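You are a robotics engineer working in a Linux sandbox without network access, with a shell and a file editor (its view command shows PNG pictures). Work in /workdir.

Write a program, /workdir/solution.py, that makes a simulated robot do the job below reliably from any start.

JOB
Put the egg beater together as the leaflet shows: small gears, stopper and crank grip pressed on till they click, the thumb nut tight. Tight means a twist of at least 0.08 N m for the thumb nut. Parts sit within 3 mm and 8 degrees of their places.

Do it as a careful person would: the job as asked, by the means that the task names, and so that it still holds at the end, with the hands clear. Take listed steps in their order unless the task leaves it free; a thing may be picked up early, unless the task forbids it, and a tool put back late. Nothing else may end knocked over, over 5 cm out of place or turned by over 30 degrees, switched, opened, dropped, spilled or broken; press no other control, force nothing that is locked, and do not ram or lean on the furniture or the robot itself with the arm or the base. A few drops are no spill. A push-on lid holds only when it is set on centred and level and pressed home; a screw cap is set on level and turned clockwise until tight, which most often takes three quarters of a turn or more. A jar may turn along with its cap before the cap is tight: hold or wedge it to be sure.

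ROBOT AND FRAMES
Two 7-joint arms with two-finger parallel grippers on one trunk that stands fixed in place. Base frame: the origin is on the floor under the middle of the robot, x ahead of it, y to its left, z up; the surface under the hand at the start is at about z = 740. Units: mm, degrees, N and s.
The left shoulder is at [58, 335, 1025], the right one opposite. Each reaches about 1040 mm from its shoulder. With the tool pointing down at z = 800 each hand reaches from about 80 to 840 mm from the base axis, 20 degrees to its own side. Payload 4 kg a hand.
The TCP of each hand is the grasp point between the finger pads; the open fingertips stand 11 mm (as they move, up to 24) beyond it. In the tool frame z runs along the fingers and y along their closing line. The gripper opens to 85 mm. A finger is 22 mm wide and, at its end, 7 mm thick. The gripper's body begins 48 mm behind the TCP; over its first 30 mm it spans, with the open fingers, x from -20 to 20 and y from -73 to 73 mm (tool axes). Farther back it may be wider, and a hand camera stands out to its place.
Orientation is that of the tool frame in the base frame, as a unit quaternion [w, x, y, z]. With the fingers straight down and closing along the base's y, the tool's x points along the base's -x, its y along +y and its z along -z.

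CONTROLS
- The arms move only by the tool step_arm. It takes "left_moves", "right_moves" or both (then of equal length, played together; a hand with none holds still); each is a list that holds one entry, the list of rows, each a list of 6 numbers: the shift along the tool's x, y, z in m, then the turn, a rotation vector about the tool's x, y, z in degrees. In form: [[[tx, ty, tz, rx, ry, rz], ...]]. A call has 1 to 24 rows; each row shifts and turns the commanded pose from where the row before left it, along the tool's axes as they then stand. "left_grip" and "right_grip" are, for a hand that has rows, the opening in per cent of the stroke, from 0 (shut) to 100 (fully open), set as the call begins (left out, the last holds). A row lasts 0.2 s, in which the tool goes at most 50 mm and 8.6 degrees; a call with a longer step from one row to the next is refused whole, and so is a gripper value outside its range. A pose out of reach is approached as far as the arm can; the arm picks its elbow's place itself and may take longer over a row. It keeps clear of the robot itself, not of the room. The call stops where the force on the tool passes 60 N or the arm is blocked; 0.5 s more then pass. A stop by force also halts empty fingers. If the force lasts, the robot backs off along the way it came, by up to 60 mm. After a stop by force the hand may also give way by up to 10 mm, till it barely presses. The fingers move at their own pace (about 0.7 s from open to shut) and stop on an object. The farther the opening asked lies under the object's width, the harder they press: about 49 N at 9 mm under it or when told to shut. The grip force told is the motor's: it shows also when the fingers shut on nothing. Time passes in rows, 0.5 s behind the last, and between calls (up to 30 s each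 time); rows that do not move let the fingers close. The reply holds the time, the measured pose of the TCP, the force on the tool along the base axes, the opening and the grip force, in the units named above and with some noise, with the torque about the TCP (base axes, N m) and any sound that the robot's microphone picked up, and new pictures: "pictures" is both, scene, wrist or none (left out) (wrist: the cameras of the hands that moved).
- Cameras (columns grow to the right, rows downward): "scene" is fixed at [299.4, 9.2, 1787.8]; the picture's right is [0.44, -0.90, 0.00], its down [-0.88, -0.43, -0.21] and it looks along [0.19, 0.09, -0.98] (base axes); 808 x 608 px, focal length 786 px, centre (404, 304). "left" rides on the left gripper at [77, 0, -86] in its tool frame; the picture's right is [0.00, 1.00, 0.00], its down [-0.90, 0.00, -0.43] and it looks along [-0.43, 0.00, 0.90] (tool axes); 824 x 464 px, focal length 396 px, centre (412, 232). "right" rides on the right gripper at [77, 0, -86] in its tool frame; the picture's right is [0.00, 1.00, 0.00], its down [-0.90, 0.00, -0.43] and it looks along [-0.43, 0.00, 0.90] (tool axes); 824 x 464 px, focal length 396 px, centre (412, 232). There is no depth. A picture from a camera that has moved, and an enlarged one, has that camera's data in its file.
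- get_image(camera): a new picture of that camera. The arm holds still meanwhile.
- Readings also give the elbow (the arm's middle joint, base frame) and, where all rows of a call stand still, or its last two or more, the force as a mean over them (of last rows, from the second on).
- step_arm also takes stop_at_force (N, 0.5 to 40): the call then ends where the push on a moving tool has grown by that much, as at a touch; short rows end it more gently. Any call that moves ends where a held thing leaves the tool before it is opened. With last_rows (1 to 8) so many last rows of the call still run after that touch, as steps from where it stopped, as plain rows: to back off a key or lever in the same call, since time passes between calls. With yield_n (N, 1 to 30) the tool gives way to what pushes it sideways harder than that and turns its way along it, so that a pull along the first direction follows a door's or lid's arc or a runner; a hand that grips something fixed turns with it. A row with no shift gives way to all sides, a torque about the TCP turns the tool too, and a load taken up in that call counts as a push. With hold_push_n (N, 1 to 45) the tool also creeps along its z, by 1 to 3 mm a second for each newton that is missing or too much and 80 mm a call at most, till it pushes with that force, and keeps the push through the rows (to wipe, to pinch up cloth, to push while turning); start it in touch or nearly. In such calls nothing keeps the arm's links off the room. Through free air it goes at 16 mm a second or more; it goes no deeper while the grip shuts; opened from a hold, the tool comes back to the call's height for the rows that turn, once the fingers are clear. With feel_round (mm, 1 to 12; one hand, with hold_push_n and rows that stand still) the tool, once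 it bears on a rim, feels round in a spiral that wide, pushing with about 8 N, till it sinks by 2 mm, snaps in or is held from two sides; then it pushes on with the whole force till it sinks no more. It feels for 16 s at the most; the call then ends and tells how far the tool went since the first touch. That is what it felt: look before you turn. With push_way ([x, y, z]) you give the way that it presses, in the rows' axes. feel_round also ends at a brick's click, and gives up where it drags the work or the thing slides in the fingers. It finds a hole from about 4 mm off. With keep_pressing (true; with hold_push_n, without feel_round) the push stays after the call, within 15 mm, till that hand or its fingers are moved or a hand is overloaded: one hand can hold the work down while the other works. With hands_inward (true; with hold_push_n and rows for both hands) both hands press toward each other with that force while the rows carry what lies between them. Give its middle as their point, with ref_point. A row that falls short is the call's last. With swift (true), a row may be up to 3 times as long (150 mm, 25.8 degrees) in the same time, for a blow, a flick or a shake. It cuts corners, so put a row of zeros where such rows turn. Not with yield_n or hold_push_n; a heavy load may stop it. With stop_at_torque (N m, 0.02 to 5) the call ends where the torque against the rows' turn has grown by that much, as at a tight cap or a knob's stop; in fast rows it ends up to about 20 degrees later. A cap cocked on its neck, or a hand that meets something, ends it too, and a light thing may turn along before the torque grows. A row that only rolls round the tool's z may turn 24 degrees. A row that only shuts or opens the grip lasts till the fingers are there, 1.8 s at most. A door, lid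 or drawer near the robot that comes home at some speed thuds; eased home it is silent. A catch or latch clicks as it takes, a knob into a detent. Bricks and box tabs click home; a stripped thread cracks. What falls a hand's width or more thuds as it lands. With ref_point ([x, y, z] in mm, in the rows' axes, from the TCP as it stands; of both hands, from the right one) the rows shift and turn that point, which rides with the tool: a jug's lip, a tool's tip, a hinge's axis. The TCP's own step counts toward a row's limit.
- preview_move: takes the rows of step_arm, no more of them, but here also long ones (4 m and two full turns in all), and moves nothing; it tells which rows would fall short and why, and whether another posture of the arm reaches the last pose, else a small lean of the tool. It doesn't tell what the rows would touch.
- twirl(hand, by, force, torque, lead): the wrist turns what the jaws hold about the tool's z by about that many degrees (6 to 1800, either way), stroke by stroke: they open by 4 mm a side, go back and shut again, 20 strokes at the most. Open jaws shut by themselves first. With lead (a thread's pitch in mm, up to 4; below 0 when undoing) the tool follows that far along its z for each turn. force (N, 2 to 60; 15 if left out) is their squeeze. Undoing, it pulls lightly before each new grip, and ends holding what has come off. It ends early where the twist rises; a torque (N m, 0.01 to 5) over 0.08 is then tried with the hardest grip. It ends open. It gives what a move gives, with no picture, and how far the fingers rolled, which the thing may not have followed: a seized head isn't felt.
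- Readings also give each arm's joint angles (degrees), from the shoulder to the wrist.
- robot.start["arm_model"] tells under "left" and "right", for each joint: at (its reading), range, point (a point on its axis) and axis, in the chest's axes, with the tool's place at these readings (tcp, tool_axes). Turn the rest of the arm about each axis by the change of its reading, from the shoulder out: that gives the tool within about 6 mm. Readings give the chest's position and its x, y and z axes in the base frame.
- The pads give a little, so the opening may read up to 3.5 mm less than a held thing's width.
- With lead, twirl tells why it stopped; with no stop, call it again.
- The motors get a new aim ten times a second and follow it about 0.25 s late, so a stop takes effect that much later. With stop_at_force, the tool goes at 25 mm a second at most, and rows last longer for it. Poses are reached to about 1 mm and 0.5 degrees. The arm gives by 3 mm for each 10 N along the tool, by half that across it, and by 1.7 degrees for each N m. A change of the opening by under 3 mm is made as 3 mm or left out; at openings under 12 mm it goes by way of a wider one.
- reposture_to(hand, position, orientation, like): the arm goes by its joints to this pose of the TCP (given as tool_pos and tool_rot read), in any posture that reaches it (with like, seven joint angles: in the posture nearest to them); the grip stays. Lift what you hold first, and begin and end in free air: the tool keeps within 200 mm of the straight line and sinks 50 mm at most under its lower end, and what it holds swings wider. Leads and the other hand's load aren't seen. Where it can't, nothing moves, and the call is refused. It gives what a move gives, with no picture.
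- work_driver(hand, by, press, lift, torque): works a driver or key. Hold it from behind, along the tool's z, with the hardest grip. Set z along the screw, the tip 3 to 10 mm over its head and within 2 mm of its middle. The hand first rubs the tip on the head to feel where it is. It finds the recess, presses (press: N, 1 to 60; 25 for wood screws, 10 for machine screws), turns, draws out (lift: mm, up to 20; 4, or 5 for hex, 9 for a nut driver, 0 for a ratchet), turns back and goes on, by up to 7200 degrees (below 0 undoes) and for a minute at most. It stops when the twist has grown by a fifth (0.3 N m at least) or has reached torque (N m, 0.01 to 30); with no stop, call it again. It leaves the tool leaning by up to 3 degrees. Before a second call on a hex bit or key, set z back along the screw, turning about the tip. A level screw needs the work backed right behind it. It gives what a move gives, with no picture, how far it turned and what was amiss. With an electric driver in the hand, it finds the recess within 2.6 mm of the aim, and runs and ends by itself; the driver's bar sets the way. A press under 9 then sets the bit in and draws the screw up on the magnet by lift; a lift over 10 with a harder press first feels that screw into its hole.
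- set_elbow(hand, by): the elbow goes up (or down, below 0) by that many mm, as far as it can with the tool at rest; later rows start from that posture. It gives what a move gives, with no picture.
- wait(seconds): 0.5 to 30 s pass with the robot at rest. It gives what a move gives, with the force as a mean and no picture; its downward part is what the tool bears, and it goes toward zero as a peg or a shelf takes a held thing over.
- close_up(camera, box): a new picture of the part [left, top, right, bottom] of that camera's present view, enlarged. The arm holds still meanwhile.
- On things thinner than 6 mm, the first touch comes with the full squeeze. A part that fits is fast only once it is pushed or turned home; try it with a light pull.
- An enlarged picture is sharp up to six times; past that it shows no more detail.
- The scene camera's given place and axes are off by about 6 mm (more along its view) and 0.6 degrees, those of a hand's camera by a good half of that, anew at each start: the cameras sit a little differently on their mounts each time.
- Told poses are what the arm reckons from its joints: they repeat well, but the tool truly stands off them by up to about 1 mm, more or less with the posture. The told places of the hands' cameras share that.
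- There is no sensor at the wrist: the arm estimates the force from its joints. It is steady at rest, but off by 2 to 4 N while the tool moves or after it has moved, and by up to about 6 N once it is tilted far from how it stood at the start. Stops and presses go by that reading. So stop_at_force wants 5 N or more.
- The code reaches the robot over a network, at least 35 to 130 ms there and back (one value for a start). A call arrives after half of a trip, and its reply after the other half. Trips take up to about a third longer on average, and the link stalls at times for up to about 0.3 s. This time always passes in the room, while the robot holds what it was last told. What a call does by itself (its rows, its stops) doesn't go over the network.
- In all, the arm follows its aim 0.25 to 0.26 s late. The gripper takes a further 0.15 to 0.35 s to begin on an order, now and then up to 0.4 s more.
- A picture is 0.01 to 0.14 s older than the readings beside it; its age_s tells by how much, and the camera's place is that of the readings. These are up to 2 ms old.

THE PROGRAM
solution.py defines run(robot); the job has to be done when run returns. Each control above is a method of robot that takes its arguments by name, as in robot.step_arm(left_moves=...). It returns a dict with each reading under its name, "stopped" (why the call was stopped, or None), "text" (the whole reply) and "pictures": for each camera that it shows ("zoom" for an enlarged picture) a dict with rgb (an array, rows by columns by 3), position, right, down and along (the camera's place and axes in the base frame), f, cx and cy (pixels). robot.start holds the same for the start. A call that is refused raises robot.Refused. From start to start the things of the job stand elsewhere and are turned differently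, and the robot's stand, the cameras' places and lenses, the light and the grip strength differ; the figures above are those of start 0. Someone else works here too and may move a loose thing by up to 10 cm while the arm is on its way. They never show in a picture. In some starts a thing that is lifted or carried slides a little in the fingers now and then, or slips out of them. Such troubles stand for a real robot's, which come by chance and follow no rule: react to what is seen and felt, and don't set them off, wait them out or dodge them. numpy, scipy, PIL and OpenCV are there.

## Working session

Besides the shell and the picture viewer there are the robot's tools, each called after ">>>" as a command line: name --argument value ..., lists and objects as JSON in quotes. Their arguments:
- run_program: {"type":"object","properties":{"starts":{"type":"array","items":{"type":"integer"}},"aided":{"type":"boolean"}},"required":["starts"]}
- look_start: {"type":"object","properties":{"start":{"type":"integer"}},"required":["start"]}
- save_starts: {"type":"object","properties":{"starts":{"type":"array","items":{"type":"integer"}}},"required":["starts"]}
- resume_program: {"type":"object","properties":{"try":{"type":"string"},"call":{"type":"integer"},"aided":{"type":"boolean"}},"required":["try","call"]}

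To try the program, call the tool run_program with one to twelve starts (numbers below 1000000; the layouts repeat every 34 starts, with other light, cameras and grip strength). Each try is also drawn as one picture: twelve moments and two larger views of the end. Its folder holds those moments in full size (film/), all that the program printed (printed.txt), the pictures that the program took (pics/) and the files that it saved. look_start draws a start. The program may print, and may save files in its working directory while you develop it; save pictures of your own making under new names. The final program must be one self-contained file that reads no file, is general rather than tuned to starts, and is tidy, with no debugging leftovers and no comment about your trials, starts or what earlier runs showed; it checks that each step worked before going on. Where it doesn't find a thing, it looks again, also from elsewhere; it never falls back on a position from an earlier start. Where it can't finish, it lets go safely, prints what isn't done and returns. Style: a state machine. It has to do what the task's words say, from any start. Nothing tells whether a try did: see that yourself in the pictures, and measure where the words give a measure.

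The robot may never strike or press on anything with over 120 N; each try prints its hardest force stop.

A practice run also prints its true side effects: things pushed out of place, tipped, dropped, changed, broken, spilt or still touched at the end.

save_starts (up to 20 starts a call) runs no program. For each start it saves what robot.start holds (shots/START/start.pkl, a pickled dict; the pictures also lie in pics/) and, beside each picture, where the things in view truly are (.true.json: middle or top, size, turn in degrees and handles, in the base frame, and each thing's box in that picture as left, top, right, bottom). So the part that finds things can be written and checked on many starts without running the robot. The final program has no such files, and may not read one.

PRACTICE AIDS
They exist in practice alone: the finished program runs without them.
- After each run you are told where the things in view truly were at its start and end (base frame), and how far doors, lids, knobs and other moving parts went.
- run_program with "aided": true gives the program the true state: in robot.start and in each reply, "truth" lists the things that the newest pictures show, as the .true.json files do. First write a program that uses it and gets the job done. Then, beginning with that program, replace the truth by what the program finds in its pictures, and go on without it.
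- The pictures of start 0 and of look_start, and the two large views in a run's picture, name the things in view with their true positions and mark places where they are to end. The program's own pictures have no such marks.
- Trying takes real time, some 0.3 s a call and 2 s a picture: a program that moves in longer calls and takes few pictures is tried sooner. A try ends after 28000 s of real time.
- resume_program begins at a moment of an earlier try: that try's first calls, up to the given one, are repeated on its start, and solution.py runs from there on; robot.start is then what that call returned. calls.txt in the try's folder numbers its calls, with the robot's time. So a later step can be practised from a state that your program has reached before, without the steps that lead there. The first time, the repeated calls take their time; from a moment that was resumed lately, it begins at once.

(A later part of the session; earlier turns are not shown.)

```bash
cd /workdir; cat src/60_arm.py src/50_world.py src/45_gripper.py
```

```text
# ---------------------------------------------------------------------------
# An arm with its gripper and its camera
# ---------------------------------------------------------------------------

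STILL = [0.0] * 6
STAND_OFF = 45.0


class Trouble(Exception):
    """A move or a step did not come out as planned."""


class OutOfReach(Trouble):
    pass


def backed(tool, mm):
    return tool.shifted(-mm * tool.axis)


def sweep(start, goal, twist, count):
    """Poses on the straight way from start to goal, the tool rolling by twist on the way."""
    swing = Rotation.from_matrix(goal.R @ turn(UP, -twist) @ start.R.T).as_rotvec()
    return [start.nudged(share * np.concatenate([goal.p - start.p, swing])).spun(share * twist)
            for share in np.linspace(0.0, 1.0, count + 1)]


def twists(start, goal):
    """The rolls about the tool's axis that lead to the goal: the short way round, then the long way."""
    normal = np.cross(start.axis, goal.axis)
    swung = turn(normal, angle_between(start.axis, goal.axis)) @ start.R if normal.any() else start.R
    short = bearing((swung.T @ goal.R)[:, 0])
    return short, short - math.copysign(360.0, short)


def roof(heights):
    """The lowest concave line over evenly spaced heights."""
    line = np.array(heights, float)
    for i, j in itertools.combinations(range(len(line)), 2):
        line[i:j + 1] = np.maximum(line[i:j + 1], np.linspace(heights[i], heights[j], j - i + 1))
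    return line


def row_between(a, b):
    vector = Rotation.from_matrix(a.R.T @ b.R).as_rotvec(degrees=True)
    return [float(v) for v in (*(a.local(b.p) / 1000.0), *vector)]


class Arm:
    UPPER_ARM, FOREARM = 421.0, 314.0
    ELBOW_UP = [0, 20, 0, 80, 0, 80, 0]
    ROWS_A_CALL = 24
    TRAVEL_MARGIN = 18.0
    LOWEST_FLIGHT = MAT + 62.0

    def __init__(self, robot, side, world):
        self.robot, self.side, self.world = robot, side, world
        self.outward = 1.0 if side == "left" else -1.0
        self.shoulder = np.array(robot.start["chest position"]) + robot.start["arm_model"][side]["point"][1]
        self.home = Pose((380.0, 520.0 * self.outward, 1070.0), frame(-UP, heading(0.0)))
        self.lens = Lens()
        picture = robot.start["pictures"][side]
        self.picture_size = np.array(picture["rgb"].shape[1::-1], float)
        self.focal_length, self.picture_centre = picture["f"], np.array([picture["cx"], picture["cy"]])
        self.load = None
        self.partner = None
        self.heard_click = False
        self.read(robot.start)

    def read(self, reply):
        w, x, y, z = reply[f"{self.side}_tool_rot"]
        self.tool = Pose(reply[f"{self.side}_tool_pos"], Rotation.from_quat([x, y, z, w]).as_matrix())
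        self.gap = float(reply[f"{self.side}_finger_gap"])
        self.joints = np.array(reply[f"{self.side}_joint angles"], float)
        self.twist = float(reply[f"{self.side}_moment"][2])
        self.heard_click |= bool(re.search(r"heard:.*(snap|click)", reply.get("text", "")))
        return reply

    # Reach

    def strain(self, pose):
        """0 for a pose that is easy with the elbow up, 1 at the edge of the arm's reach."""
        out = pose.p - WRIST_TO_TCP * pose.axis - self.shoulder
        span = float(np.linalg.norm(out))
        way = out / span
        along = (self.UPPER_ARM ** 2 - self.FOREARM ** 2 + span ** 2) / (2 * span)
        elbow = along * way + math.sqrt(max(self.UPPER_ARM ** 2 - along ** 2, 0.0)) * unit(UP - way[2] * way)
        wrist_bend = angle_between(out - elbow, pose.axis)
        return max(0.0, (span - 620) / 105, (380 - span) / 100, (wrist_bend - 92) / 20, (200 - out[0]) / 100)

    def can_follow(self, poses):
        rows = [row_between(a, b) for a, b in zip([self.tool] + poses, poses)]
        try:
            reply = self.robot.preview_move(**{f"{self.side}_moves": [rows]})
        except self.robot.Refused:
            return False
        return "fall short" not in reply["text"]

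    # Moves

    def step(self, rows, **options):
        """Run rows, in as many calls as they need; stop at the first call that is stopped."""
        if "opening" in options:
            options[f"{self.side}_grip"] = float(np.clip(100.0 * options.pop("opening") / STROKE, 0.0, 100.0))
        for first in range(0, len(rows), self.ROWS_A_CALL):
            batch = {f"{self.side}_moves": [rows[first:first + self.ROWS_A_CALL]]}
            reply = self.read(self.robot.step_arm(**batch, **options))
            if reply["stopped"]:
                break
        return reply

    def follow(self, poses, stride=45.0, **options):
        """Go straight from pose to pose, pausing at sharp corners."""
        rows, last, way = [], self.tool, None
        for pose in poses:
            if pose.distance(last) > 5.0:
                if way is not None and angle_between(way, pose.p - last.p) > 45:
                    rows.append(STILL)
                way = pose.p - last.p
            count = max(1, math.ceil(max(pose.distance(last) / stride, pose.angle(last) / 8.4)))
            stops = [last.towards(pose, k / count) for k in range(count + 1)]
            rows += [row_between(a, b) for a, b in zip(stops, stops[1:])]
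            last = pose
        return self.step(rows, **options)

    def go(self, poses, stride=45.0, **options):
        """Follow poses through free air, and make sure of arriving."""
        for path in (poses, poses[-1:]):
            stopped = self.follow(path, stride, **options)["stopped"]
            if stopped:
                raise Trouble(f"the {self.side} arm was {stopped}")
            if self.tool.distance(poses[-1]) < 6.0 and self.tool.angle(poses[-1]) < 4.0:
                return
            if self.tool.distance(poses[-1]) > 25.0 or self.tool.angle(poses[-1]) > 10.0:
                break
        raise OutOfReach(f"the {self.side} arm fell short")

    def settle(self, goal):
        """Take out what is left of the way to a pose."""
        for _ in range(3):
            if self.tool.distance(goal) > 0.3 or self.tool.angle(goal) > 0.3:
                self.go([goal], 10.0)

    def touch(self, goal, stride, force):
        """Go slowly towards a pose till something pushes back; tell whether it did."""
        return bool(self.follow([goal], stride, stop_at_force=force)["stopped"])

    def bear_down(self, rows, force, **options):
        """Run rows while the tool pushes straight down."""
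        return self.step(rows, hold_push_n=force, push_way=(self.tool.R.T @ -UP).tolist(), **options)

    def set_gap(self, opening):
        self.step([STILL], opening=opening)

    def withdraw(self):
        self.follow([backed(self.tool, STAND_OFF)], 10.0)

    def skin(self):
        """Points all over the gripper and what it holds."""
        skin = gripper_skin(round(self.gap))
        return skin if self.load is None else np.vstack([skin, self.load.hull])

    def route(self, start, goal, twist, skin):
        """Corners of a way that rises as far as it must to clear what lies between."""
        count = int(np.clip(max(goal.distance(start) / 35, abs(twist) / 20, goal.angle(start) / 20), 2, 16))
        poses = sweep(start, goal, twist, count)
        rises = np.array([max(0.0, self.LOWEST_FLIGHT - pose.apply(skin)[:, 2].min()) for pose in poses])
        blocked = np.arange(count + 1)
        while len(blocked) and rises.max() < 320:
            room = self.world.clearance([poses[k].raised(rises[k]) for k in blocked], skin, (), self.TRAVEL_MARGIN)
            blocked = blocked[room < self.TRAVEL_MARGIN]
            rises[blocked] += 12.0
        padded = np.pad(rises, 1)
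        rises = roof(np.maximum(rises, 0.6 * np.maximum(padded[:-2], padded[2:])))
        return [pose.raised(rise) for pose, rise in zip(poses, rises)] + [goal]

    def find_route(self, goal, onward, skin):
        spare_roll = [goal.spun(12.0), goal.spun(-12.0)] if onward else []
        for twist in twists(self.tool, goal):
            path = self.route(self.tool, goal, twist, skin)
            if self.can_follow(path + spare_roll + list(onward)):
                return path
        return None

    def travel(self, goal, onward=(), opening=None):
        """Go to a pose in free air, in a posture from which the onward poses are in reach too."""
        self.partner.go_home()
        skin, options = self.skin(), {}
        if opening is not None:
            skin, options = np.vstack([skin, gripper_skin(round(opening))]), {"opening": opening}
        path = self.find_route(goal, onward, skin)
        if path is None:
            self.go_home(tidy=True)
            path = self.find_route(goal, onward, skin)
        if path is None:
            raise OutOfReach(f"the {self.side} arm finds no way")
        self.go(path, 45.0 if self.load is None else 32.0, **options)

    def go_home(self, tidy=False):
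        """Leave the work free, and straighten out a posture that has drifted."""
        if self.tool.distance(self.home) > 10.0 or self.tool.angle(self.home) > 5.0:
            path = self.find_route(self.home, (), self.skin())
            if path is None:
                self.follow([self.tool.raised(max(self.home.p[2] - self.tool.p[2], 1.0))])
            else:
                self.go(path)
        if tidy or self.tool.distance(self.home) > 10.0 or np.abs(self.joints[[2, 4]]).max() > 45.0:
            x, y, z, w = Rotation.from_matrix(self.home.R).as_quat().tolist()
            try:
                self.read(self.robot.reposture_to(hand=self.side, position=self.home.p.tolist(),
                                                  orientation=[w, x, y, z], like=self.ELBOW_UP))
            except self.robot.Refused as refusal:
                raise OutOfReach(f"the {self.side} arm cannot get home") from refusal

    # Pictures

    def look(self, point=None, radius=None):
        """A picture from the hand's camera: all of it, or enlarged round a point."""
        if point is None:
            picture = self.robot.get_image(camera=self.side)["pictures"][self.side]
        else:
            picture = self.robot.close_up(camera=self.side, box=self.box_round(point, radius))["pictures"]["zoom"]
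        return View(picture, self.lens, self.tool, self.gap)

    def box_round(self, point, radius):
        size = self.picture_size
        q = (self.tool @ CAMERA_IN_TOOL @ self.lens.mount).local(point)
        scale = self.focal_length / max(q[2], 20.0)
        half = size / 2 * np.clip(2 * radius * scale / size[1], 1 / 6, 1.0)
        middle = np.clip(self.picture_centre + scale * q[:2], half, size - half)
        return [int(round(v)) for v in (*(middle - half), *(middle + half))]


# ---------------------------------------------------------------------------
# What is known to be on the table, and how near the gripper comes to it
# ---------------------------------------------------------------------------

WORK_AREA = np.array([330.0, 490.0])


class World:
    def __init__(self):
        self.things = []

    def all(self, kind):
        return [thing for thing in self.things if thing.kind is kind]

    def the(self, kind):
        return next(iter(self.all(kind)), None)

    @staticmethod
    @contextlib.contextmanager
    def supposing(thing, pose):
        real, thing.pose = thing.pose, pose
        try:
            yield
        finally:
            thing.pose = real

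    def on_mat(self, points):
        return self.the(MAT_KIND).pose.local(points)

    def in_work_area(self, point):
        return bool(np.all(np.abs(self.on_mat(point)[:2]) < WORK_AREA))

    def floor(self, points):
        """The height of the mat or the table under each point."""
        return np.where(np.all(np.abs(self.on_mat(points)[..., :2]) < MAT_HALF, axis=-1), MAT, TABLE)

    def shelf(self, point):
        """The height of the work's top if a point is over it, else None."""
        tub = self.the(TUB)
        if tub is not None and np.all(np.abs(tub.pose.local(point)[:2]) < (90, 63)):
            return MAT + DECK_OVER_TUB
        return None

    def floors_near(self, point):
        """The heights at which a part may rest near a point."""
        return sorted({*self.floor(point + ring(35.0, 0.0, 12)), self.shelf(point)} - {None})

    def trespass(self, points, near):
        """How deep points dip into the room beyond the mat's ends, where cloths and dishes lie, save near a place."""
        beyond = np.abs(self.on_mat(points)[:, 1]) - MAT_HALF[1] - 12.0
        depth = np.minimum(beyond, TABLE + 55.0 - points[:, 2])
        return float(np.max(depth[np.linalg.norm(points - near, axis=1) > 45.0], initial=0.0))

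    def hovering(self, thing, skip=()):
        """How far a thing is from resting on anything, or how deep it is sunk in."""
        return abs(float(self.distances(thing.hull, (thing, *skip)).min()))

    @staticmethod
    def overlap(a, b):
        return b.shape.distance(b.pose.local(a.pose.apply(a.shape.core))).min() < 0.0

    def distances(self, points, skip=(), ground=True, reach=30.0):
        """Distance (up to reach) from each point to the nearest thing."""
        nearest, (x, y, z) = np.full(len(points), reach), points.T.copy()
        if ground:
            nearest = np.minimum(nearest, z - TABLE)
        for thing in self.things:
            if thing in skip or (thing.kind is MAT_KIND and not ground):
                continue
            hull = thing.hull.T.copy()
            low, high = hull.min(axis=1) - reach, hull.max(axis=1) + reach
            near = np.flatnonzero((z < high[2]) & (x > low[0]) & (x < high[0]) & (y > low[1]) & (y < high[1]))
            if len(near):
                nearest[near] = np.minimum(nearest[near], thing.shape.distance(thing.pose.local(points[near])))
        return nearest

    def clearance(self, poses, skin, skip=(), reach=8.0):
        """For each pose, how near (up to reach) a skin of points that is put there comes to anything."""
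        result = []
        for first in range(0, len(poses), 100):
            points = np.concatenate([pose.apply(skin) for pose in poses[first:first + 100]])
            result.append(self.distances(points, skip, reach=reach).reshape(-1, len(skin)).min(axis=1))
        return np.concatenate(result) if result else np.zeros(0)

    def in_sight(self, points, eye, skip=()):
        """The share of the points that nothing hides from an eye there."""
        steps = np.arange(6.0, 170.0, 3.0)[:, None]
        trails = points[:, None] + steps * unit(eye - points)[:, None]
        free = self.distances(trails.reshape(-1, 3), skip, False, 1.0).reshape(len(points), -1) > 0.5
        return float(free.all(axis=1).mean())

    def screens(self, point, skip=()):
        """The things that may hide something at a point."""
        return [(thing.shape, thing.pose) for thing in self.things
                if thing not in skip and thing.kind not in (MAT_KIND, LEAFLET, TUB)
                and thing.shape.distance(thing.pose.local(point)) < 70]


# ---------------------------------------------------------------------------
# The gripper (tool frame)
# ---------------------------------------------------------------------------

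STROKE = 85.0
PAD_WIDTH = 22.0
WRIST_TO_TCP = 309.0
FINGERS_DOWN = np.diag([-1.0, 1.0, -1.0])
CAMERA_IN_TOOL = Pose((77.0, 0.0, -86.0), frame((-0.4314, 0.0, 0.9021), (0.0, 1.0, 0.0)))


def fingertip(gap):
    """How far the fingertips stand beyond the TCP; they swing on links."""
    link = 57.15
    return 24.4 - link + math.sqrt(link ** 2 - (gap / 2 - 5.7) ** 2)


@functools.lru_cache(maxsize=64)
def finger_blocks(gap, play=0.0):
    """Boxes round both fingers, from their tips back to the knuckles, as they open from gap by play."""
    inner, outer, tip = gap / 2, (gap + play) / 2, fingertip(gap)
    knuckle = float(np.interp(gap + play, (0.0, 34.0, STROKE), (63.0, 68.0, 75.0)))
    one = [((-11, inner, tip - 7), (11, outer + 7.5, tip)),
           ((-11, inner, tip - 38), (11, outer + 13, tip - 7)),
           ((-14, inner + 1, tip - 42), (14, outer + 22, tip - 27)),
           ((-20, inner - 2, tip - 62), (20, outer + 33, tip - 39)),
           ((-20, 0, -60), (20, (outer + 33 + knuckle) / 2, tip - 58)),
           ((-22, 0, -98), (22, knuckle, -48))]
    other = [((low[0], -high[1], low[2]), (high[0], -low[1], high[2])) for low, high in one]
    return np.array(one + other, float)


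@functools.lru_cache(maxsize=None)
def gripper_skin(gap, play=0.0):
    """Points all over the gripper, its camera and the wrist."""
    parts = [box_skin(low, high, 4.5 if high[0] < 12 else 11.0) for low, high in finger_blocks(gap, play)]
    housings = [((35, -16, -145), (100, 16, -83)), ((-59, -22, -127), (-30, 22, -83)),
                ((-40, -50, -172), (82, 50, -141))]
    parts += [box_skin(np.array(low), np.array(high), 14.0) for low, high in housings]
    parts += [ring(40.0, z, 16) for z in (-88, -104, -122)]
    parts += [ring(50.0, z, 12) for z in range(-190, -380, -30)]
    return np.vstack(parts)
```

```bash
cd /workdir; cat src/65_finding.py src/70_views.py src/72_lookout.py
```

```text
# ---------------------------------------------------------------------------
# Finding things in pictures
# ---------------------------------------------------------------------------

MAT_TINT = np.array([-0.20, -0.14])
SURE, PLAIN, LIKELY = 0.88, 0.5, 0.3


def has_colour(tints, colour):
    depth = np.hypot(tints[..., 0], tints[..., 1])
    hue = np.degrees(np.arctan2(tints[..., 1], tints[..., 0]))
    if colour == "red":
        return (depth > 0.2) & (hue > -30) & (hue < 33)
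    if colour == "yellow":
        return (depth > 0.6) & (hue > 66) & (hue < 110)
    if colour == "wood":
        return (depth > 0.15) & (depth < 0.85) & (hue > 33) & (hue < 105)
    return depth < 0.17


def learn_cast(views, mat):
    """Set a camera's grey point from the mat, whose own tint is known."""
    patch = mat.pose.apply(level_shifts(160, 355, 10) + UP * MAT_THICKNESS)
    views[0].lens.cast = np.median(np.vstack([view.sample(view.raw_tints, patch) for view in views]), axis=0) - MAT_TINT


def colour_share(thing, views):
    """In the view that suits it best, how much of a thing shows in its own colour."""
    shares = [0.0]
    for view in views:
        tints = view.sample(view.raw_tints, thing.pose.apply(thing.shape.core)) - view.lens.cast
        if len(tints) > 10:
            shares.append(float(has_colour(tints, thing.kind.colour).mean()))
    return max(shares)


def find_large(kind, poses, shifts, views):
    """A large thing that stands level, and how well the pictures bear it out."""
    results = []
    for pose in scan(kind.shape, poses, shifts, views, 6.0, 5):
        for turned in (pose, pose.spun(180)) if kind is DECK else (pose,):
            results.append(fit(kind.shape, turned, views, 13.0, LEVEL, tolerance=2.5))
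    pose, merit = max(results, key=lambda result: result[1])
    return Thing(kind, pose), merit


def resting(shape, R, middle, floor):
    """The pose with that rotation whose middle is over a point and whose lowest point is on a floor."""
    p = np.array(middle, float) - R @ shape.middle
    p[2] = floor - (shape.hull @ R[2]).min()
    return Pose(p, R)


@functools.lru_cache(maxsize=None)
def attitudes(kind, tilts=None):
    """The ways that a part may lie: at some tilts, or at any."""
    period = kind.shape.spin_period
    spins = np.arange(0.0, period, 6.0 if tilts else 10.0) if period else (0.0,)
    steepest = {DECK: 40, WHEEL: 40, GEAR: 90, COLLAR: 90}.get(kind, 180)
    step = 8.0 if tilts else 15.0 if kind is WHISK else 18.0
    result = []
    for tilt in tilts or np.arange(0.0, steepest + 1, step):
        count = max(1, round(360 * math.sin(math.radians(tilt)) / step))
        result += [turn(heading(360 * k / count), tilt) @ turn(UP, spin) for k in range(count) for spin in spins]
    return result


def best_views(views, point, world, skip=()):
    """The views that show a point, the plainest first."""
    marks = point + ring(10.0, 0.0, 6)
    rated = []
    for view in views:
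        shown = (view.frames(marks, 8.0) & ~view.fingers_hide(marks)).mean()
        if shown > 0.8:
            shown *= world.in_sight(marks, view.camera.p, skip)
            rated.append((shown * view.f / np.linalg.norm(view.camera.p - point), view))
    rated.sort(key=lambda item: -item[0])
    return [view for worth, view in rated if worth > 0.4 * rated[0][0]]


def recognise(kind, near, spread, views, world, skip=()):
    """A part of this kind within spread of a place, whichever way it lies, and how well it fits.

    skip holds the part as it was thought to lie, if it has been seen before.
    """
    shape = kind.shape
    views = best_views(views, near, world, skip)[:4]
    if not views:
        return None, 0.0
    screens = world.screens(near, skip)
    slack = 0.1 * shape.radius ** 0.85 + 0.5 / float(views[0].scale(near))
    floors = world.floors_near(near)
    floors += [z for z in (thing.hull[:, 2].min() for thing in skip) if np.abs(np.subtract(floors, z)).min() > 3.0]
    grid = level_shifts(spread, spread, slack)
    shifts = np.vstack([grid + UP * (floor - floors[0]) for floor in floors])

    def rated(pose, merit):
        thing = Thing(kind, pose)
        merit *= min(1.0, 0.2 + colour_share(thing, views))
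        return thing, merit * math.exp(-(max(0.0, world.hovering(thing, skip) - 3.0) / 8.0) ** 2)

    def candidates(tilts, keep):
        poses = [resting(shape, R, near, floors[0]) for R in attitudes(kind, tilts)]
        return scan(shape, poses, shifts, views[:2], slack, keep, screens)

    usual = [rated(*fit(shape, pose, views, 2.2 * slack, LEVEL, screens)) for pose in candidates(kind.rests, 4)]
    others = [rated(*fit(shape, pose, views, 2.2 * slack, FREE, screens)) for pose in candidates(None, 6)]
    usual, other = (max(results, key=lambda result: result[1]) for results in (usual, others))
    results = [rated(*fit_closely(shape, thing.pose, views, 2.0 * slack, FREE, screens)) for thing, _ in (usual, other)]
    thing, merit = max(results, key=lambda result: result[1])
    if thing.pose.tilt < 4.0 and 0 in kind.rests:
        thing.pose = fit(shape, Pose(thing.pose.p, frame(UP, thing.pose.R[:, 0])), views, 1.0, UPRIGHT, screens)[0]
    return thing, merit


def colour_spots(kind, views, world):
    """Places where the pictures show a patch of a part's colour, and of about its size, that is not explained."""
    area, lift = 2.0 * kind.shape.radius ** 2, min(0.45 * kind.shape.radius, 22.0)
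    covered = any(deck.built_in for deck in world.all(DECK))
    places = []
    for view in views:
        known = [piece for thing in world.things if thing.kind not in (MAT_KIND, TUB) for piece in thing.pieces]
        mask = has_colour(view.tints, kind.colour) & ~view.fingers & ~view.cover(known, 2)
        mask = cv2.morphologyEx(mask.astype(np.uint8), cv2.MORPH_OPEN, disc(2))
        _, _, stats, centres = cv2.connectedComponentsWithStats(mask)
        for size, centre in zip(stats[1:, cv2.CC_STAT_AREA], centres[1:]):
            low, high = (view.on_level(centre, z + lift) for z in (MAT, MAT + DECK_OVER_TUB))
            place = high if covered and world.shelf(high) else low
            share = size / float(view.scale(place)) ** 2 / area
            if 0.05 < share < 5.0 and world.in_work_area(place):
                places.append((math.exp(-abs(math.log(share / 0.7))), place))
    spots = []
    for worth, place in sorted(places, key=lambda item: -item[0]):
        spot = next((spot for spot in spots if np.linalg.norm(spot[1] - place) < 0.9 * kind.shape.radius), None)
        if spot is None:
            spots.append([worth, place])
        else:
            spot[0] += worth
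    return [place for _, place in sorted(spots, key=lambda spot: -spot[0])]


def outline_spots(kind, views, world, count):
    """Places where the pictures show the outline of a grey part standing upright."""
    mat = world.the(MAT_KIND)
    places = mat.pose.apply(level_shifts(*WORK_AREA, 2.5) + UP * (MAT_THICKNESS - 2.0))
    places = places[world.distances(places + 8.0 * UP, ground=False) > 8.0]
    for deck in world.all(DECK):
        places = np.vstack([places, deck.pose.apply(level_shifts(87, 60, 2.5))])
    return [pose.apply(kind.shape.middle) for pose in
            scan(kind.shape, [Pose(mat.pose.p)], places - mat.pose.p, views, 2.5, count)]


def find_parts(kind, wanted, views, world, phantoms=()):
    """Look all over the work area for loose parts of a kind, but not where phantoms were; each with its merit."""
    spots = colour_spots(kind, views, world)[:wanted + 4 + len(phantoms)]
    if kind.colour == "grey":
        spots = outline_spots(kind, views, world, 4 + len(phantoms)) + spots[:3]
    found = []
    for spot in spots:
        if any(merit > SURE and np.linalg.norm(thing.middle - spot) < kind.shape.radius for thing, merit in found):
            continue
        thing, merit = recognise(kind, spot, 0.45 * kind.shape.radius + 5.0, views, world)
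        if merit < LIKELY or any(world.overlap(thing, other) for other in (*phantoms, *world.all(kind))):
            continue
        if not any(world.overlap(thing, other) for other, m in found if m >= merit):
            found = [(other, m) for other, m in found if not world.overlap(thing, other)] + [(thing, merit)]
        if sum(merit > SURE for _, merit in found) >= wanted:
            break
    return sorted(found, key=lambda item: -item[1])[:wanted]


# ---------------------------------------------------------------------------
# Choosing where to look from
# ---------------------------------------------------------------------------

def slanted(slant, azimuth):
    """The unit vector that leans so many degrees from the vertical towards an azimuth."""
    return math.cos(math.radians(slant)) * UP + math.sin(math.radians(slant)) * heading(azimuth)


SIGHT_LINES = [UP] + [slanted(slant, azimuth) for slant in (15, 30, 45) for azimuth in range(0, 360, 30)]


def move_to_view(arm, point, distance, cost, thing=None):
    """Put the camera where it faces a point from that distance; cost rates a camera's pose."""
    world, choices = arm.world, []
    marks = point[None] if thing is None else (thing.hull[::max(1, len(thing.hull) // 12)] + point) / 2
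    for back in SIGHT_LINES:
        hidden = 1.0 - world.in_sight(marks, point + distance * back, (thing,))
        for roll in range(0, 360, 30):
            camera = Pose(point + distance * back, frame(-back, heading(roll)))
            tool = camera @ CAMERA_IN_TOOL.inverse()
            strain = arm.strain(tool)
            if strain < 0.95:
                effort = strain + angle_between(tool.axis, -UP) / 90 + tool.angle(arm.tool) / 200
                choices.append((cost(camera) + 6.0 * hidden + effort, tool))
    tries = 0
    for _, tool in sorted(choices, key=lambda choice: choice[0]):
        if world.clearance([tool], gripper_skin(round(STROKE)), (), Arm.TRAVEL_MARGIN)[0] >= Arm.TRAVEL_MARGIN:
            try:
                return arm.travel(tool, opening=STROKE if arm.load is None else None)
            except OutOfReach:
                tries += 1
                if tries == 3:
                    break
    raise OutOfReach(f"the {arm.side} camera cannot be brought over that place")


def overhead(camera):
    """Straight down, with the picture's top away from the robot."""
    return angle_between(camera.axis, -UP) / 12 + angle_between(camera.R[:, 0], heading(-90)) / 25


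def towards(back, roll):
    """A cost that asks for a view from one direction, with the picture's right along a heading."""
    return lambda camera: angle_between(-camera.axis, back) / 10 + angle_between(camera.R[:, 0], heading(roll)) / 25


def apart_from(views):
    """A cost that asks for a steep view well apart from some others."""
    def cost(camera):
        nearest = min((angle_between(camera.axis, view.camera.axis) for view in views), default=90.0)
        return max(0.0, 42.0 - nearest) / 6 + abs(angle_between(camera.axis, -UP) - 25.0) / 30
    return cost


# ---------------------------------------------------------------------------
# Keeping the world up to date with the hands' cameras
# ---------------------------------------------------------------------------

class Lookout:
    FIRST_LOOKS = ((570, 150), (570, -120), (420, 0), (680, 0))
    SWEEP = ((-120, 170), (-20, 370), (140, 150))
    SWEEP_OFFSETS = ((0, 0), (90, -90), (-70, 80), (60, 110))
    SWEEP_DISTANCE = 420.0
    CALIBRATION_LOOKS = ((0, 0, -90, 300), (30, 180, -90, 240), (30, 90, -30, 220), (0, 0, 0, 260),
                         (30, 180, 60, 220), (30, 270, -150, 260), (15, 0, -120, 200))

    def __init__(self, world, arms):
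        self.world, self.arms = world, arms
        self.views = []
        self.sweeps = 0

    def arms_for(self, point):
        """The arms, the one on the point's side first."""
        return sorted(self.arms, key=lambda arm: np.linalg.norm(arm.shoulder - point))

    def look_down(self, arm, point):
        move_to_view(arm, point, self.SWEEP_DISTANCE, overhead)
        self.views.append(arm.look())

    def find_mat(self):
        for x, y in self.FIRST_LOOKS:
            self.look_down(self.arms[0], np.array([x, y, MAT]))
            if len(self.views) > 1:
                poses = [Pose((520, -30, TABLE)).spun(a) for a in range(-10, 11, 2)]
                mat, merit = find_large(MAT_KIND, poses, level_shifts(180, 240, 8), self.views)
                if merit > LIKELY:
                    self.world.things.append(mat)
                    return
        raise Trouble("the mat is not to be seen")

    def sweep(self):
        """Look down on all of the work area, each time from other places."""
        mat = self.world.the(MAT_KIND)
        ahead, aside = self.SWEEP_OFFSETS[self.sweeps % len(self.SWEEP_OFFSETS)]
        self.sweeps += 1
        for arm in self.arms:
            for x, y in self.SWEEP:
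                with contextlib.suppress(OutOfReach):
                    self.look_down(arm, mat.pose.apply((x + ahead, (y + aside) * arm.outward, MAT_THICKNESS)))
            own = [view for view in self.views if view.lens is arm.lens]
            if own:
                learn_cast(own, mat)

    def find_anew(self, kind, poses, shifts, least=PLAIN):
        """Search the pictures for a large thing; what was known of it stands if it doesn't show."""
        known = self.world.the(kind)
        if known is not None and kind is not MAT_KIND:
            pose, merit = fit(kind.shape, known.pose, self.views, 10.0, LEVEL, tolerance=2.5)
            if merit > 0.8:
                known.pose = pose
                return
        found, merit = find_large(kind, poses, shifts, self.views)
        if merit > least and known is not None:
            known.pose = found.pose
        elif merit > least:
            self.world.things.append(found)

    def find_furnishings(self):
        """Find the large things that are not built in, and the mat anew now that its ends have been seen."""
        mat = self.world.the(MAT_KIND)
        self.find_anew(MAT_KIND, [mat.pose], level_shifts(16, 160, 4), LIKELY)
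        self.find_anew(LEAFLET, [(mat.pose @ Pose((240, 0, 0))).spun(a) for a in range(-14, 15, 2)],
                       level_shifts(56, 220, 7), LIKELY)
        for kind, height in ((STAND, MAT_THICKNESS), (DECK, MAT_THICKNESS + 11.0), (TUB, MAT_THICKNESS)):
            if not any(thing.built_in for thing in self.world.all(kind)):
                self.find_anew(kind, [mat.pose.raised(height).spun(a) for a in range(0, 180, 6)],
                               level_shifts(240, 400, 8))

    def survey(self):
        """Take the first look at the table."""
        self.world.things, self.views = [], []
        self.find_mat()
        for _ in self.SWEEP_OFFSETS:
            self.sweep()
            self.find_furnishings()
            if all(self.world.the(kind) for kind in (LEAFLET, STAND, DECK, TUB)):
                return
        if not (self.world.the(TUB) and (self.world.the(DECK) or self.world.the(STAND))):
            raise Trouble("the tub or the deck is not to be seen")

    def look_afresh(self):
        """Sweep the table again, and forget where the loose parts were."""
        self.views = []
        self.sweep()
        self.world.things = [thing for thing in self.world.things if thing.built_in or not thing.kind.holds]

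    def calibrate(self, arm):
        """Learn how the arm's camera sits, from the deck or the stand."""
        targets = self.world.all(DECK) + self.world.all(STAND)
        for target in sorted(targets, key=lambda thing: np.linalg.norm(thing.pose.p - arm.shoulder)):
            views = []
            for slant, azimuth, roll, distance in self.CALIBRATION_LOOKS:
                with contextlib.suppress(OutOfReach):
                    move_to_view(arm, target.middle, distance, towards(slanted(slant, azimuth), roll), target)
                    views.append(arm.look())
            if len(views) > 4:
                pose, merit = calibrate(target.shape, target.pose, views)
                if merit > 0.7:
                    target.pose = pose
                    return
                arm.lens.mount = Pose()
        raise Trouble(f"the {arm.side} camera could not be calibrated")

    def missing(self):
        """The kinds of loose part that are not all known, and how many of each."""
        counts = [(kind, count - len(self.world.all(kind))) for kind, count in LOOSE_PARTS]
        return [(kind, count) for kind, count in counts if count > 0]

    def take_stock(self):
        """Find all loose parts; look closely at doubtful ones, and again from elsewhere for missing ones."""
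        phantoms = []
        self.find_furnishings()
        for sweep in range(len(self.SWEEP_OFFSETS) - 1):
            if sweep:
                self.sweep()
            doubtful = []
            for kind, count in self.missing():
                found = find_parts(kind, count, self.views, self.world, [p for p in phantoms if p.kind is kind])
                self.world.things += [thing for thing, _ in found]
                doubtful += [thing for thing, merit in found if merit < 0.8]
            for thing in doubtful:
                if not self.inspect(thing, 15.0):
                    self.world.things.remove(thing)
                    phantoms.append(thing)
            if not self.missing():
                return

    def views_round(self, thing, spread=None, distance=175.0):
        """Pictures of a thing from two sides; with a spread, enlarged to that much round it."""
        views, point, size = [], thing.middle, thing.shape.radius
        for arm in self.arms_for(point):
            with contextlib.suppress(OutOfReach):
                while len(views) < 2:
                    move_to_view(arm, point, distance + size, apart_from(views), thing)
                    views.append(arm.look() if spread is None else arm.look(point, size + spread))
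        if not views:
            raise OutOfReach(f"no camera can be brought to the {thing.kind.name}")
        return views

    def inspect(self, thing, spread):
        """Find out just how a loose part lies; tell whether it is there."""
        views = self.views_round(thing, spread)
        if thing.kind is DECK:
            pose, merit = fit_closely(thing.shape, thing.pose, views, 6.0, UPRIGHT, tries=3)
            if merit > 0.75:
                thing.pose = pose
                return True
        found, merit = recognise(thing.kind, thing.middle, spread, views, self.world, (thing,))
        if merit > PLAIN:
            thing.pose = found.pose
        return merit > PLAIN
```

```bash
cd /workdir; cat src/75_planning.py src/40_kit.py
```

```text
# ---------------------------------------------------------------------------
# Choosing how to take a part and set it down
# ---------------------------------------------------------------------------

SPINS = np.arange(0, 360, 15)
PLAY = 10.0


def exit_shifts(way):
    return [way * mm for mm in (5, 12, 25, STAND_OFF)] + [way * STAND_OFF + UP * mm for mm in (20, 45, 70)]


class Grasp:
    """A way of holding a part: the tool's pose in the part's frame, at each of the spins about its axis.

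    In a skew grasp the fingers come down askew to a lying part, which swings into line as they shut.
    """

    def __init__(self, kind, hold, tool, cost, skew=0.0):
        self.hold, self.cost = hold, hold.penalty + cost + abs(skew) / 20
        play = PLAY + 0.5 * abs(skew)
        self.opening, self.skin = hold.width + play, gripper_skin(hold.width, play)
        pivot = Pose(UP * np.mean(hold.span))
        askew = pivot @ Pose(R=turn((1, 0, 0), skew)) @ pivot.inverse() @ tool
        self.holding, self.taking = ([Pose().spun(spin) @ pose for spin in SPINS] for pose in (tool, askew))
        skin = gripper_skin(hold.width + play - 7.0, 7.0)
        tools = self.taking if kind.shape.spin_period == 360 else self.taking[:1]
        gaps = [min(kind.shape.distance(backed(t, mm).apply(skin)).min() for mm in (0, 15)) for t in tools]
        self.usable = np.resize(np.array(gaps) > 1.0, len(SPINS)) & np.isfinite(cost)


def round_grasp(kind, hold, lean, depth, shallow=False, skew=0.0):
    """The tool leans about its closing line, and the pads' leading corner goes to a depth.

    A shallow grasp keeps the pads within the part's girth, so that they clear the top that it lies on.
    """
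    tip, side = fingertip(hold.width), 1.0 if lean <= 0 else -1.0
    aside = float(np.interp(abs(lean), (0, 20, 45, 70), (11, 5, 0, -5)))
    if shallow:
        aside = max(aside, PAD_WIDTH * math.cos(math.radians(lean)) - hold.width / 2 + 1.5)
    R = turn((0, 1, 0), lean) @ FINGERS_DOWN
    corner = R @ (side * PAD_WIDTH / 2, 0.0, tip)
    flip = turn((1, 0, 0), 180 if hold.from_below else 0)
    tool = Pose(UP * depth + flip @ (np.array([-side * aside, 0.0, 0.0]) - corner), flip @ R)
    sideways, _, along = tool.local(UP * np.linspace(*hold.span, 12)[:, None]).T
    bite = float(np.minimum(PAD_WIDTH / 2 - np.abs(sideways), tip - along).max())
    cost = abs(lean) / 30 + 0.3 * max(0.0, 6.0 - bite) + 0.1 * shallow + 0.1 * (lean < 0)
    return Grasp(kind, hold, tool, cost if bite > 2.2 else np.inf, skew)


def end_grasp(kind, hold, depth, side):
    tool = Pose((fingertip(hold.width) - depth, 0.0, np.mean(hold.span)), frame((-1, 0, 0), (0, side, 0)))
    return Grasp(kind, hold, tool, 0.15 * (max(hold.depths) - depth))


@functools.lru_cache(maxsize=None)
def grasps(kind):
    """Every grasp of a part, the plainest first."""
    result = []
    for hold in kind.holds:
        if hold.endwise:
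            result += [end_grasp(kind, hold, depth, side) for depth in hold.depths for side in (1, -1)]
            continue
        for lean, depth in itertools.product(hold.leans, hold.depths):
            result.append(round_grasp(kind, hold, lean, depth))
            if 20 < hold.width < 32 and 20 <= abs(lean) < 70:
                result.append(round_grasp(kind, hold, lean, depth, shallow=True))
            if 20 < hold.width < 32 and abs(lean) >= 70 and max(kind.rests) > 45:
                result += [round_grasp(kind, hold, lean, depth, skew=skew) for skew in (-30, -15, 15, 30)]
    return sorted((grasp for grasp in result if grasp.usable.any()), key=lambda grasp: grasp.cost)


def rate_tools(arm, tools, skin, skip, rise=0.0, brush=0.0):
    """What it costs to bring the tool to each of some poses and away again; inf where it can't be done.

    At a high cost the gripper's outline, which is drawn wide, may reach into things by up to brush.
    """
    world, costs = arm.world, np.full(len(tools), np.inf)
    strains = np.array([arm.strain(tool) if tool.axis[2] < -0.25 else np.inf for tool in tools])
    for k in np.flatnonzero(strains < 1.0):
        strains[k] = max(strains[k], arm.strain(backed(tools[k], STAND_OFF)), arm.strain(tools[k].raised(rise)))
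    able = np.flatnonzero(strains < 1.0)
    standing = [thing for thing in world.things if thing.kind is not MAT_KIND]
    able = able[world.clearance([tools[k] for k in able], skin[skin[:, 2] > -60.0], standing) > 0.4]
    able = able[world.clearance([tools[k] for k in able], skin, skip) > 0.4 - brush]
    way_in = ((0, 6), (15, 2), (30, 0), (STAND_OFF, 0), (STAND_OFF, 30))
    near = [backed(tools[k], back).raised(up) for k in able for back, up in way_in]
    for k, room in zip(able, world.clearance(near, skin, skip).reshape(-1, len(way_in)).min(axis=1)):
        if room > 1.0 - brush:
            costs[k] = (1.5 * strains[k] ** 2 + (angle_between(tools[k].axis, -UP) / 45) ** 2
                        + float(np.interp(room, (-3.0, 1.0, 7.0), (12.0, 1.8, 0.0)))
                        + 0.1 * world.trespass(tools[k].apply(skin), tools[k].p))
    return costs


@dataclass
class Plan:
    """One arm takes a part with a grasp, moves it out along a way, and sets it down at a goal."""
    cost: float
    arm: Arm
    grasp: Grasp
    taking: Pose
    holding: Pose
    way_out: np.ndarray
    goal: Pose


class Planner:
    """Plans for one part as it lies."""

    BRUSH = 4.0

    def __init__(self, thing, arms, banned=()):
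        self.thing, self.arms, self.banned = thing, arms, banned
        self.world = arms[0].world
        hull = thing.hull
        self.pose = thing.pose.raised(float(np.clip((self.world.floor(hull) - hull[:, 2]).max(), 0.0, 2.0)))
        self.pick_costs, self.ways_out = {}, {}

    def picks(self, arm, grasp):
        if (arm, grasp) not in self.pick_costs:
            tools = [self.pose @ tool for tool in grasp.taking]
            costs = rate_tools(arm, tools, grasp.skin, (self.thing,), 80.0, self.BRUSH)
            costs[~grasp.usable] = np.inf
            for k, tool in enumerate(tools):
                costs[k] += 2.0 * sum(arm is other and tool.angle(pose) < 25 for other, pose in self.banned)
            self.pick_costs[arm, grasp] = costs
        return self.pick_costs[arm, grasp]

    def room(self, pose, skin, shifts):
        return self.world.clearance([pose.shifted(shift) for shift in shifts], skin, (self.thing,)).min()

    def exits(self):
        """The ways along which the part itself can come free."""
        hull = self.thing.shape.hull
        least = min(self.room(self.pose, hull, [np.zeros(3)]), 0.0) - 1.0
        ways = [UP] + [slanted(slant, azimuth) for slant in (30, 60, 85) for azimuth in range(0, 360, 45)]
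        return [way for way in ways if self.room(self.pose, hull, exit_shifts(way)) > least]

    def way_out(self, grasp, k):
        """The steepest exit that the gripper can follow too, or None."""
        if (grasp, k) not in self.ways_out:
            tool, skin = self.pose @ grasp.taking[k], gripper_skin(grasp.hold.width)
            least = min(self.room(tool, skin, [np.zeros(3)]) - 0.3, 0.5)
            self.ways_out[grasp, k] = next(
                (way for way in self.exits if self.room(tool, skin, exit_shifts(way)) > least), None)
        return self.ways_out[grasp, k]

    def to(self, goal, period, rise, limit=np.inf):
        """The cheapest plan that brings the part to a goal, spun by any multiple of period."""
        best = None
        allowed = (SPINS[None] - SPINS[:, None]) % period == 0
        for grasp, arm in itertools.product(grasps(self.thing.kind), self.arms):
            if grasp.cost >= limit:
                break
            picks = self.picks(arm, grasp)
            if grasp.cost + picks.min() >= limit:
                continue
            places = rate_tools(arm, [goal @ tool for tool in grasp.holding], grasp.skin, (self.thing,), rise)
            totals = np.where(allowed, grasp.cost + picks[:, None] + places[None], np.inf)
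            for k in np.argsort(totals.min(axis=1)):
                j = int(totals[k].argmin())
                if totals[k, j] >= limit:
                    break
                way = self.way_out(grasp, k)
                cost = np.inf if way is None else totals[k, j] + angle_between(way, UP) / 60
                if cost < limit:
                    limit, spun = cost, goal.spun(SPINS[j] - SPINS[k])
                    best = Plan(cost, arm, grasp, grasp.taking[k], grasp.holding[k], way, spun)
        return best

    def by_way_of_mat(self, goal, period, rise, limit=np.inf):
        """The first half of the cheapest plan that lays the part on the mat and takes it anew."""
        best, kind, world = None, self.thing.kind, self.world
        for spot in free_spots(world, self.thing, (self.thing.pose.p + goal.p) / 2, kind.shape.radius + 10.0):
            for rest in rests_at(kind, spot):
                first = self.to(rest, 15, 40.0, limit)
                if first is not None:
                    with world.supposing(self.thing, first.goal):
                        second = Planner(self.thing, self.arms).to(goal, period, rise, limit - first.cost)
                    if second is not None:
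                        best, limit = first, first.cost + second.cost
            if best is not None:
                break
        return best


def rests_at(kind, spot):
    """The ways that a part may be laid on a spot of the mat, but for its spin."""
    return [resting(kind.shape, turn(heading(azimuth), tilt), spot, MAT)
            for tilt in kind.rests for azimuth in (range(0, 360, 45) if tilt else (0,))]


def free_spots(world, thing, near, least_room):
    """A few roomy places on the mat, well apart, those that are handy for both arms first."""
    places = world.the(MAT_KIND).pose.apply(level_shifts(130, 320, 15) + UP * MAT_THICKNESS)
    room = np.full(len(places), 120.0)
    for other in world.things:
        if other is not thing and other.kind is not MAT_KIND:
            room = np.minimum(room, other.shape.distance(other.pose.local(places + 10 * UP)))
    worth = room - 0.15 * np.linalg.norm(places - near, axis=1) - 0.15 * np.linalg.norm(places - (520, 0, MAT), axis=1)
    worth[room < least_room] = -np.inf
    spots = []
    while len(spots) < 4 and np.isfinite(worth.max()):
        spots.append(places[worth.argmax()])
        worth[np.linalg.norm(places - spots[-1], axis=1) < 110] = -np.inf
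    return spots


def plan_laying_down(arm, grasp):
    """Where on the mat a held part is best laid: in a way that it rests, or failing that as it hangs."""
    world, load = arm.world, arm.load
    spots = free_spots(world, load, arm.tool.p, 0.6 * load.shape.radius)
    if not spots:
        raise Trouble("there is no room on the mat")
    for spot in spots:
        rests = [rest.spun(spin) for rest in rests_at(load.kind, spot) for spin in SPINS]
        costs = rate_tools(arm, [rest @ load.pose.inverse() for rest in rests], grasp.skin, (), 40.0)
        costs[world.clearance([rest.raised(4.0) for rest in rests], load.shape.hull) < 3.5] = np.inf
        if np.isfinite(costs.min()):
            return rests[int(costs.argmin())]
    return resting(load.shape, (arm.tool @ load.pose).R, spots[0], MAT)


def plan_presses(arms, part, host):
    """Arms and tool poses whose shut fingertips meet the middle of a part's top, the best first."""
    top, options = part.pose.apply(UP * part.shape.hull[:, 2].max()), []
    for lean, arm in itertools.product(range(-30, 31, 10), arms):
        R = turn((0, 1, 0), lean) @ FINGERS_DOWN
        tip = (-np.sign(lean) * PAD_WIDTH / 2, 0.0, fingertip(0.0))
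        tools = [Pose(top).spun(spin) @ Pose(-R @ tip, R) for spin in SPINS]
        costs = rate_tools(arm, tools, gripper_skin(0), (part, host), 25.0)
        options += [(cost + abs(lean) / 10 + tool.angle(arm.tool) / 180 + tool.distance(arm.tool) / 600, arm, tool)
                    for cost, tool in zip(costs, tools) if np.isfinite(cost)]
    return [option[1:] for option in sorted(options, key=lambda option: option[0])]


def plan_strokes(arms, nut, stroke):
    """Arms and grasps from which the nut can be turned clockwise by a stroke, the best first."""
    options, count = [], 1 + stroke // (SPINS[1] - SPINS[0])
    for lean, arm in itertools.product(range(-30, 31, 10), arms):
        grasp = round_grasp(NUT, NUT.holds[0], lean, 3.0)
        tools = [Pose(nut.pose.p) @ tool for tool in grasp.holding]
        costs = rate_tools(arm, tools, grasp.skin, (nut,), 10.0)
        for k, tool in enumerate(tools):
            cost = np.take(costs, k - np.arange(count), mode="wrap").max()
            if np.isfinite(cost):
                options.append((cost + abs(lean) / 10 + tool.angle(arm.tool) / 900, arm, grasp.holding[k]))
    return [option[1:] for option in sorted(options, key=lambda option: option[0])]


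# ---------------------------------------------------------------------------
# The kit and what stands round it
# ---------------------------------------------------------------------------

TABLE = 740.0
MAT_THICKNESS = 8.0
MAT = TABLE + MAT_THICKNESS
MAT_HALF = np.array([170.0, 367.5])
WHISK_X = 44.0
FILLER = (69.0, -40.0)
CRANK_LENGTH = 58.0
DECK_OVER_TUB = 85.0
THREAD_PITCH = 1.25


def mat_shape():
    shape = Shape(180)
    shape.rounded_outline(*MAT_HALF, 20, MAT_THICKNESS, 60)
    shape.block((*-MAT_HALF, 0), (*MAT_HALF, MAT_THICKNESS))
    return shape


def leaflet_shape():
    """The leaflet leans back from its foot, which lies along y."""
    shape = Shape(360)
    corners = [(0, -210, 2.4), (0, 210, 2.4), (150, 210, 262), (150, -210, 262)]
    for a, b in zip(corners, corners[1:] + corners[:1]):
        shape.line(a, b, 40)
    for step in range(12):
        shape.block((12.5 * step - 3, -215, 22 * step), (200, 215, 22 * step + 26), opaque=False)
    return shape


def stand_shape():
    shape = Shape(180)
    shape.outline(rectangle(80, 30), 69, 24)
    shape.outline(rectangle(80, 30), 63.5, 8)
    shape.block((-80, -30, 63.5), (80, 30, 69))
    shape.block((-80, -34, 0), (80, 34, 6))
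    for side in (-1, 1):
        shape.bore(21.1, 63.5, 69, (40 * side, 0), 40)
        shape.block((76 * side - 4, -30, 0), (76 * side + 4, 30, 63.5))
    return shape


def tub_shape():
    shape = Shape(180)
    shape.rounded_outline(85, 55, 15, 78.5, 20)
    shape.rounded_outline(82.6, 52.6, 12.6, 78.5, 20)
    shape.rounded_outline(80, 50, 10, 0.3, 20)
    for side in (-1, 1):
        shape.block((-85, 53.7 * side - 1.3, 0), (85, 53.7 * side + 1.3, 80), opaque=False)
        shape.block((83.7 * side - 1.3, -55, 0), (83.7 * side + 1.3, 55, 80), opaque=False)
    return shape


def plate_shape():
    """The deck's bare plate, which shows whatever is built on it. The origin is the middle of the top face."""
    shape = Shape(360)
    shape.outline(rectangle(87, 60), 0, 24)
    shape.outline(rectangle(87, 60), -4.8, 12)
    shape.block((-87, -60, -4.8), (87, 60, 0))
    return shape


def deck_shape():
    shape = plate_shape()
    shape.block((-80, -50, -11), (80, 50, -4.8), opaque=False)
    for side in (-1, 1):
        shape.bore(21, -4.8, 0, (WHISK_X * side, 0), 40)
    shape.bore(7.9, -4.8, 0, FILLER, 20)
    shape.lathe([(12, 0), (12, 4)], count=24, flank=2)
    shape.lathe([(7, 4), (7, 30.7), (6, 31.7)], count=20, rims=(1, 2), flank=8)
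    shape.lathe([(4, 31.7), (4, 40.7), (3, 41.7)], count=12, rims=(2,), flank=3)
    return shape


def whisk_shape():
    """The origin is under the flange; the stub points along z."""
    shape = Shape()
    shape.lathe([(18.5, -5), (20.35, -3), (20.35, 0), (23.95, 0), (23.95, 3.7)], rims=(0, 1, 3, 4), count=48, flank=2)
    shape.lathe([(4, 3.7), (4, 15), (3, 16)], count=16, rims=(1, 2), flank=6)
    shape.lathe([(1.9, -58), (1.9, -5)], rims=(), flank=20)
    shape.bulk([(6, -62), (13, -54), (13, -26), (11, -19), (6, -10)])
    return shape


def gear_shape():
    shape = Shape(30)
    shape.cog(12, 12.05, 15.64, 3.9, 2.35, 12.4)
    shape.bore(4.4, 0, 12.4, count=32)
    return shape


def stopper_shape():
    shape = Shape()
    shape.lathe([(5.9, 0), (7.6, 1.7), (7.6, 5), (12, 5), (12, 17), (11, 18)], rims=(0, 1, 3, 4))
    return shape


def wheel_shape():
    """The crank points along x."""
    shape = Shape(360)
    shape.cog(26, 28.17, 31.68, 4.3, 2.3, 10.85)
    shape.lathe([(14.9, 10.85), (14.9, 18.9)], flank=2)
    shape.bore(7.41, 0, 18.9, count=32)
    shape.block((10, -6.7, 14.5), (65.8, 6.7, 18))
    for z in (14.5, 18):
        shape.line((65.8, -6.7, z), (65.8, 6.7, z), 4)
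        for y in (-6.7, 6.7):
            shape.line((15, y, z), (65.8, y, z), 12)
    shape.lathe([(4, 18), (4, 31.85), (3, 32.85)], at=(CRANK_LENGTH, 0), count=16, rims=(1, 2), flank=4)
    return shape


def collar_shape():
    shape = Shape()
    shape.lathe([(12.3, 0), (13, 0.7), (13, 6.35), (12.3, 7.05)], rims=(1, 2), flank=3)
    shape.bore(7.5, 0, 7.05, count=40)
    return shape


def nut_shape():
    shape = Shape()
    shape.lathe([(15.05, 0), (15.05, 13.5), (13.05, 15.5)], flank=3)
    shape.bore(4.5, 0, 13, mouths=(0,))
    return shape


def grip_shape():
    """The bored, narrow end is at the origin."""
    shape = Shape()
    shape.lathe([(8.4, 0), (9.03, 0.65), (9.08, 14.7), (10.3, 23.4), (11.52, 32.1), (9.5, 34.1)],
                rims=(1, 4, 5), count=32, flank=6)
    shape.bore(4.36, 0, 15, mouths=(0,))
    return shape


@dataclass(frozen=True, eq=False)
class Hold:
    """A round stretch of a part that the pads can take; they come along the axis to one of some depths.

    An endwise hold has the pads on the part's two ends instead, and its depths count from the axis.
    """
    width: float
    span: tuple
    depths: tuple
    leans: tuple = tuple(range(-90, 91, 10))
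    penalty: float = 0.0
    from_below: bool = False
    endwise: bool = False

    def fills(self, gap):
        return self.width - 7.0 < gap < self.width + 3.0


@dataclass(frozen=True, eq=False)
class Kind:
    """A sort of thing; rests are the tilts at which it lies by itself on a flat top."""
    name: str
    shape: Shape
    colour: str = ""
    rests: tuple = (0,)
    holds: tuple = ()


def end_hold(low, high, depths=(5, 1.5, -2)):
    return Hold(round(high - low), (low, high), depths, penalty=2.0, endwise=True)


SLIGHT = tuple(range(-40, 41, 10))

MAT_KIND = Kind("mat", mat_shape())
LEAFLET = Kind("leaflet", leaflet_shape())
STAND = Kind("whisk stand", stand_shape())
TUB = Kind("tub", tub_shape())
PLATE = Kind("deck plate", plate_shape())
DECK = Kind("deck", deck_shape(), "wood", (0,), (Hold(14, (4, 30), (8,), SLIGHT),))
WHISK = Kind("whisk", whisk_shape(), "wood", (79,),
             (Hold(8, (4, 15), (5.2,)),
              Hold(48, (0, 3.7), (-5,), penalty=3.0),
              Hold(48, (0, 3.7), (8.5,), penalty=3.0, from_below=True),
              Hold(26, (-50, -26), (-26, -36), (-90, -75, -60, 60, 75, 90), 2.5, from_below=True),
              end_hold(-5, 3.7, (-13.5,))))
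GEAR = Kind("small gear", gear_shape(), "red", (0,), (Hold(31, (0, 12), (2, 5)),))
STOPPER = Kind("stopper", stopper_shape(), "yellow", (0, 90),
               (Hold(24, (5, 17), (6.6, 10)), Hold(24, (5, 17), (16, 13), penalty=1.0, from_below=True),
                end_hold(0, 18)))
WHEEL = Kind("crank wheel", wheel_shape(), "red", (0,),
             (Hold(30, (11, 19), (12.2,), SLIGHT), Hold(63, (0, 11), (2.5, 5), SLIGHT, 0.6)))
COLLAR = Kind("collar", collar_shape(), "grey", (0,), (Hold(26, (0.7, 6.4), (1.3, 2.6)),))
NUT = Kind("thumb nut", nut_shape(), "grey", (0, 90),
           (Hold(30, (0, 13.5), (3, 6)), Hold(30, (0, 13.5), (12, 9), penalty=1.0, from_below=True),
            end_hold(0, 15.5)))
GRIP = Kind("crank grip", grip_shape(), "wood", (86, 0),
            (Hold(23, (28, 32), (16, 21)), Hold(23, (20, 28), (32.5,), penalty=1.0, from_below=True), end_hold(0, 34)))
LOOSE_PARTS = ((DECK, 1), (WHEEL, 1), (WHISK, 2), (GEAR, 2), (STOPPER, 1), (GRIP, 1), (NUT, 1), (COLLAR, 1))


@dataclass(eq=False)
class Thing:
    kind: Kind
    pose: Pose
    built_in: bool = False

    @property
    def shape(self):
        return self.kind.shape

    @property
    def hull(self):
        return self.pose.apply(self.shape.hull)

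    @property
    def pieces(self):
        return [self.pose.apply(piece) for piece in self.shape.pieces]

    @property
    def middle(self):
        return self.pose.apply(self.shape.middle)
```

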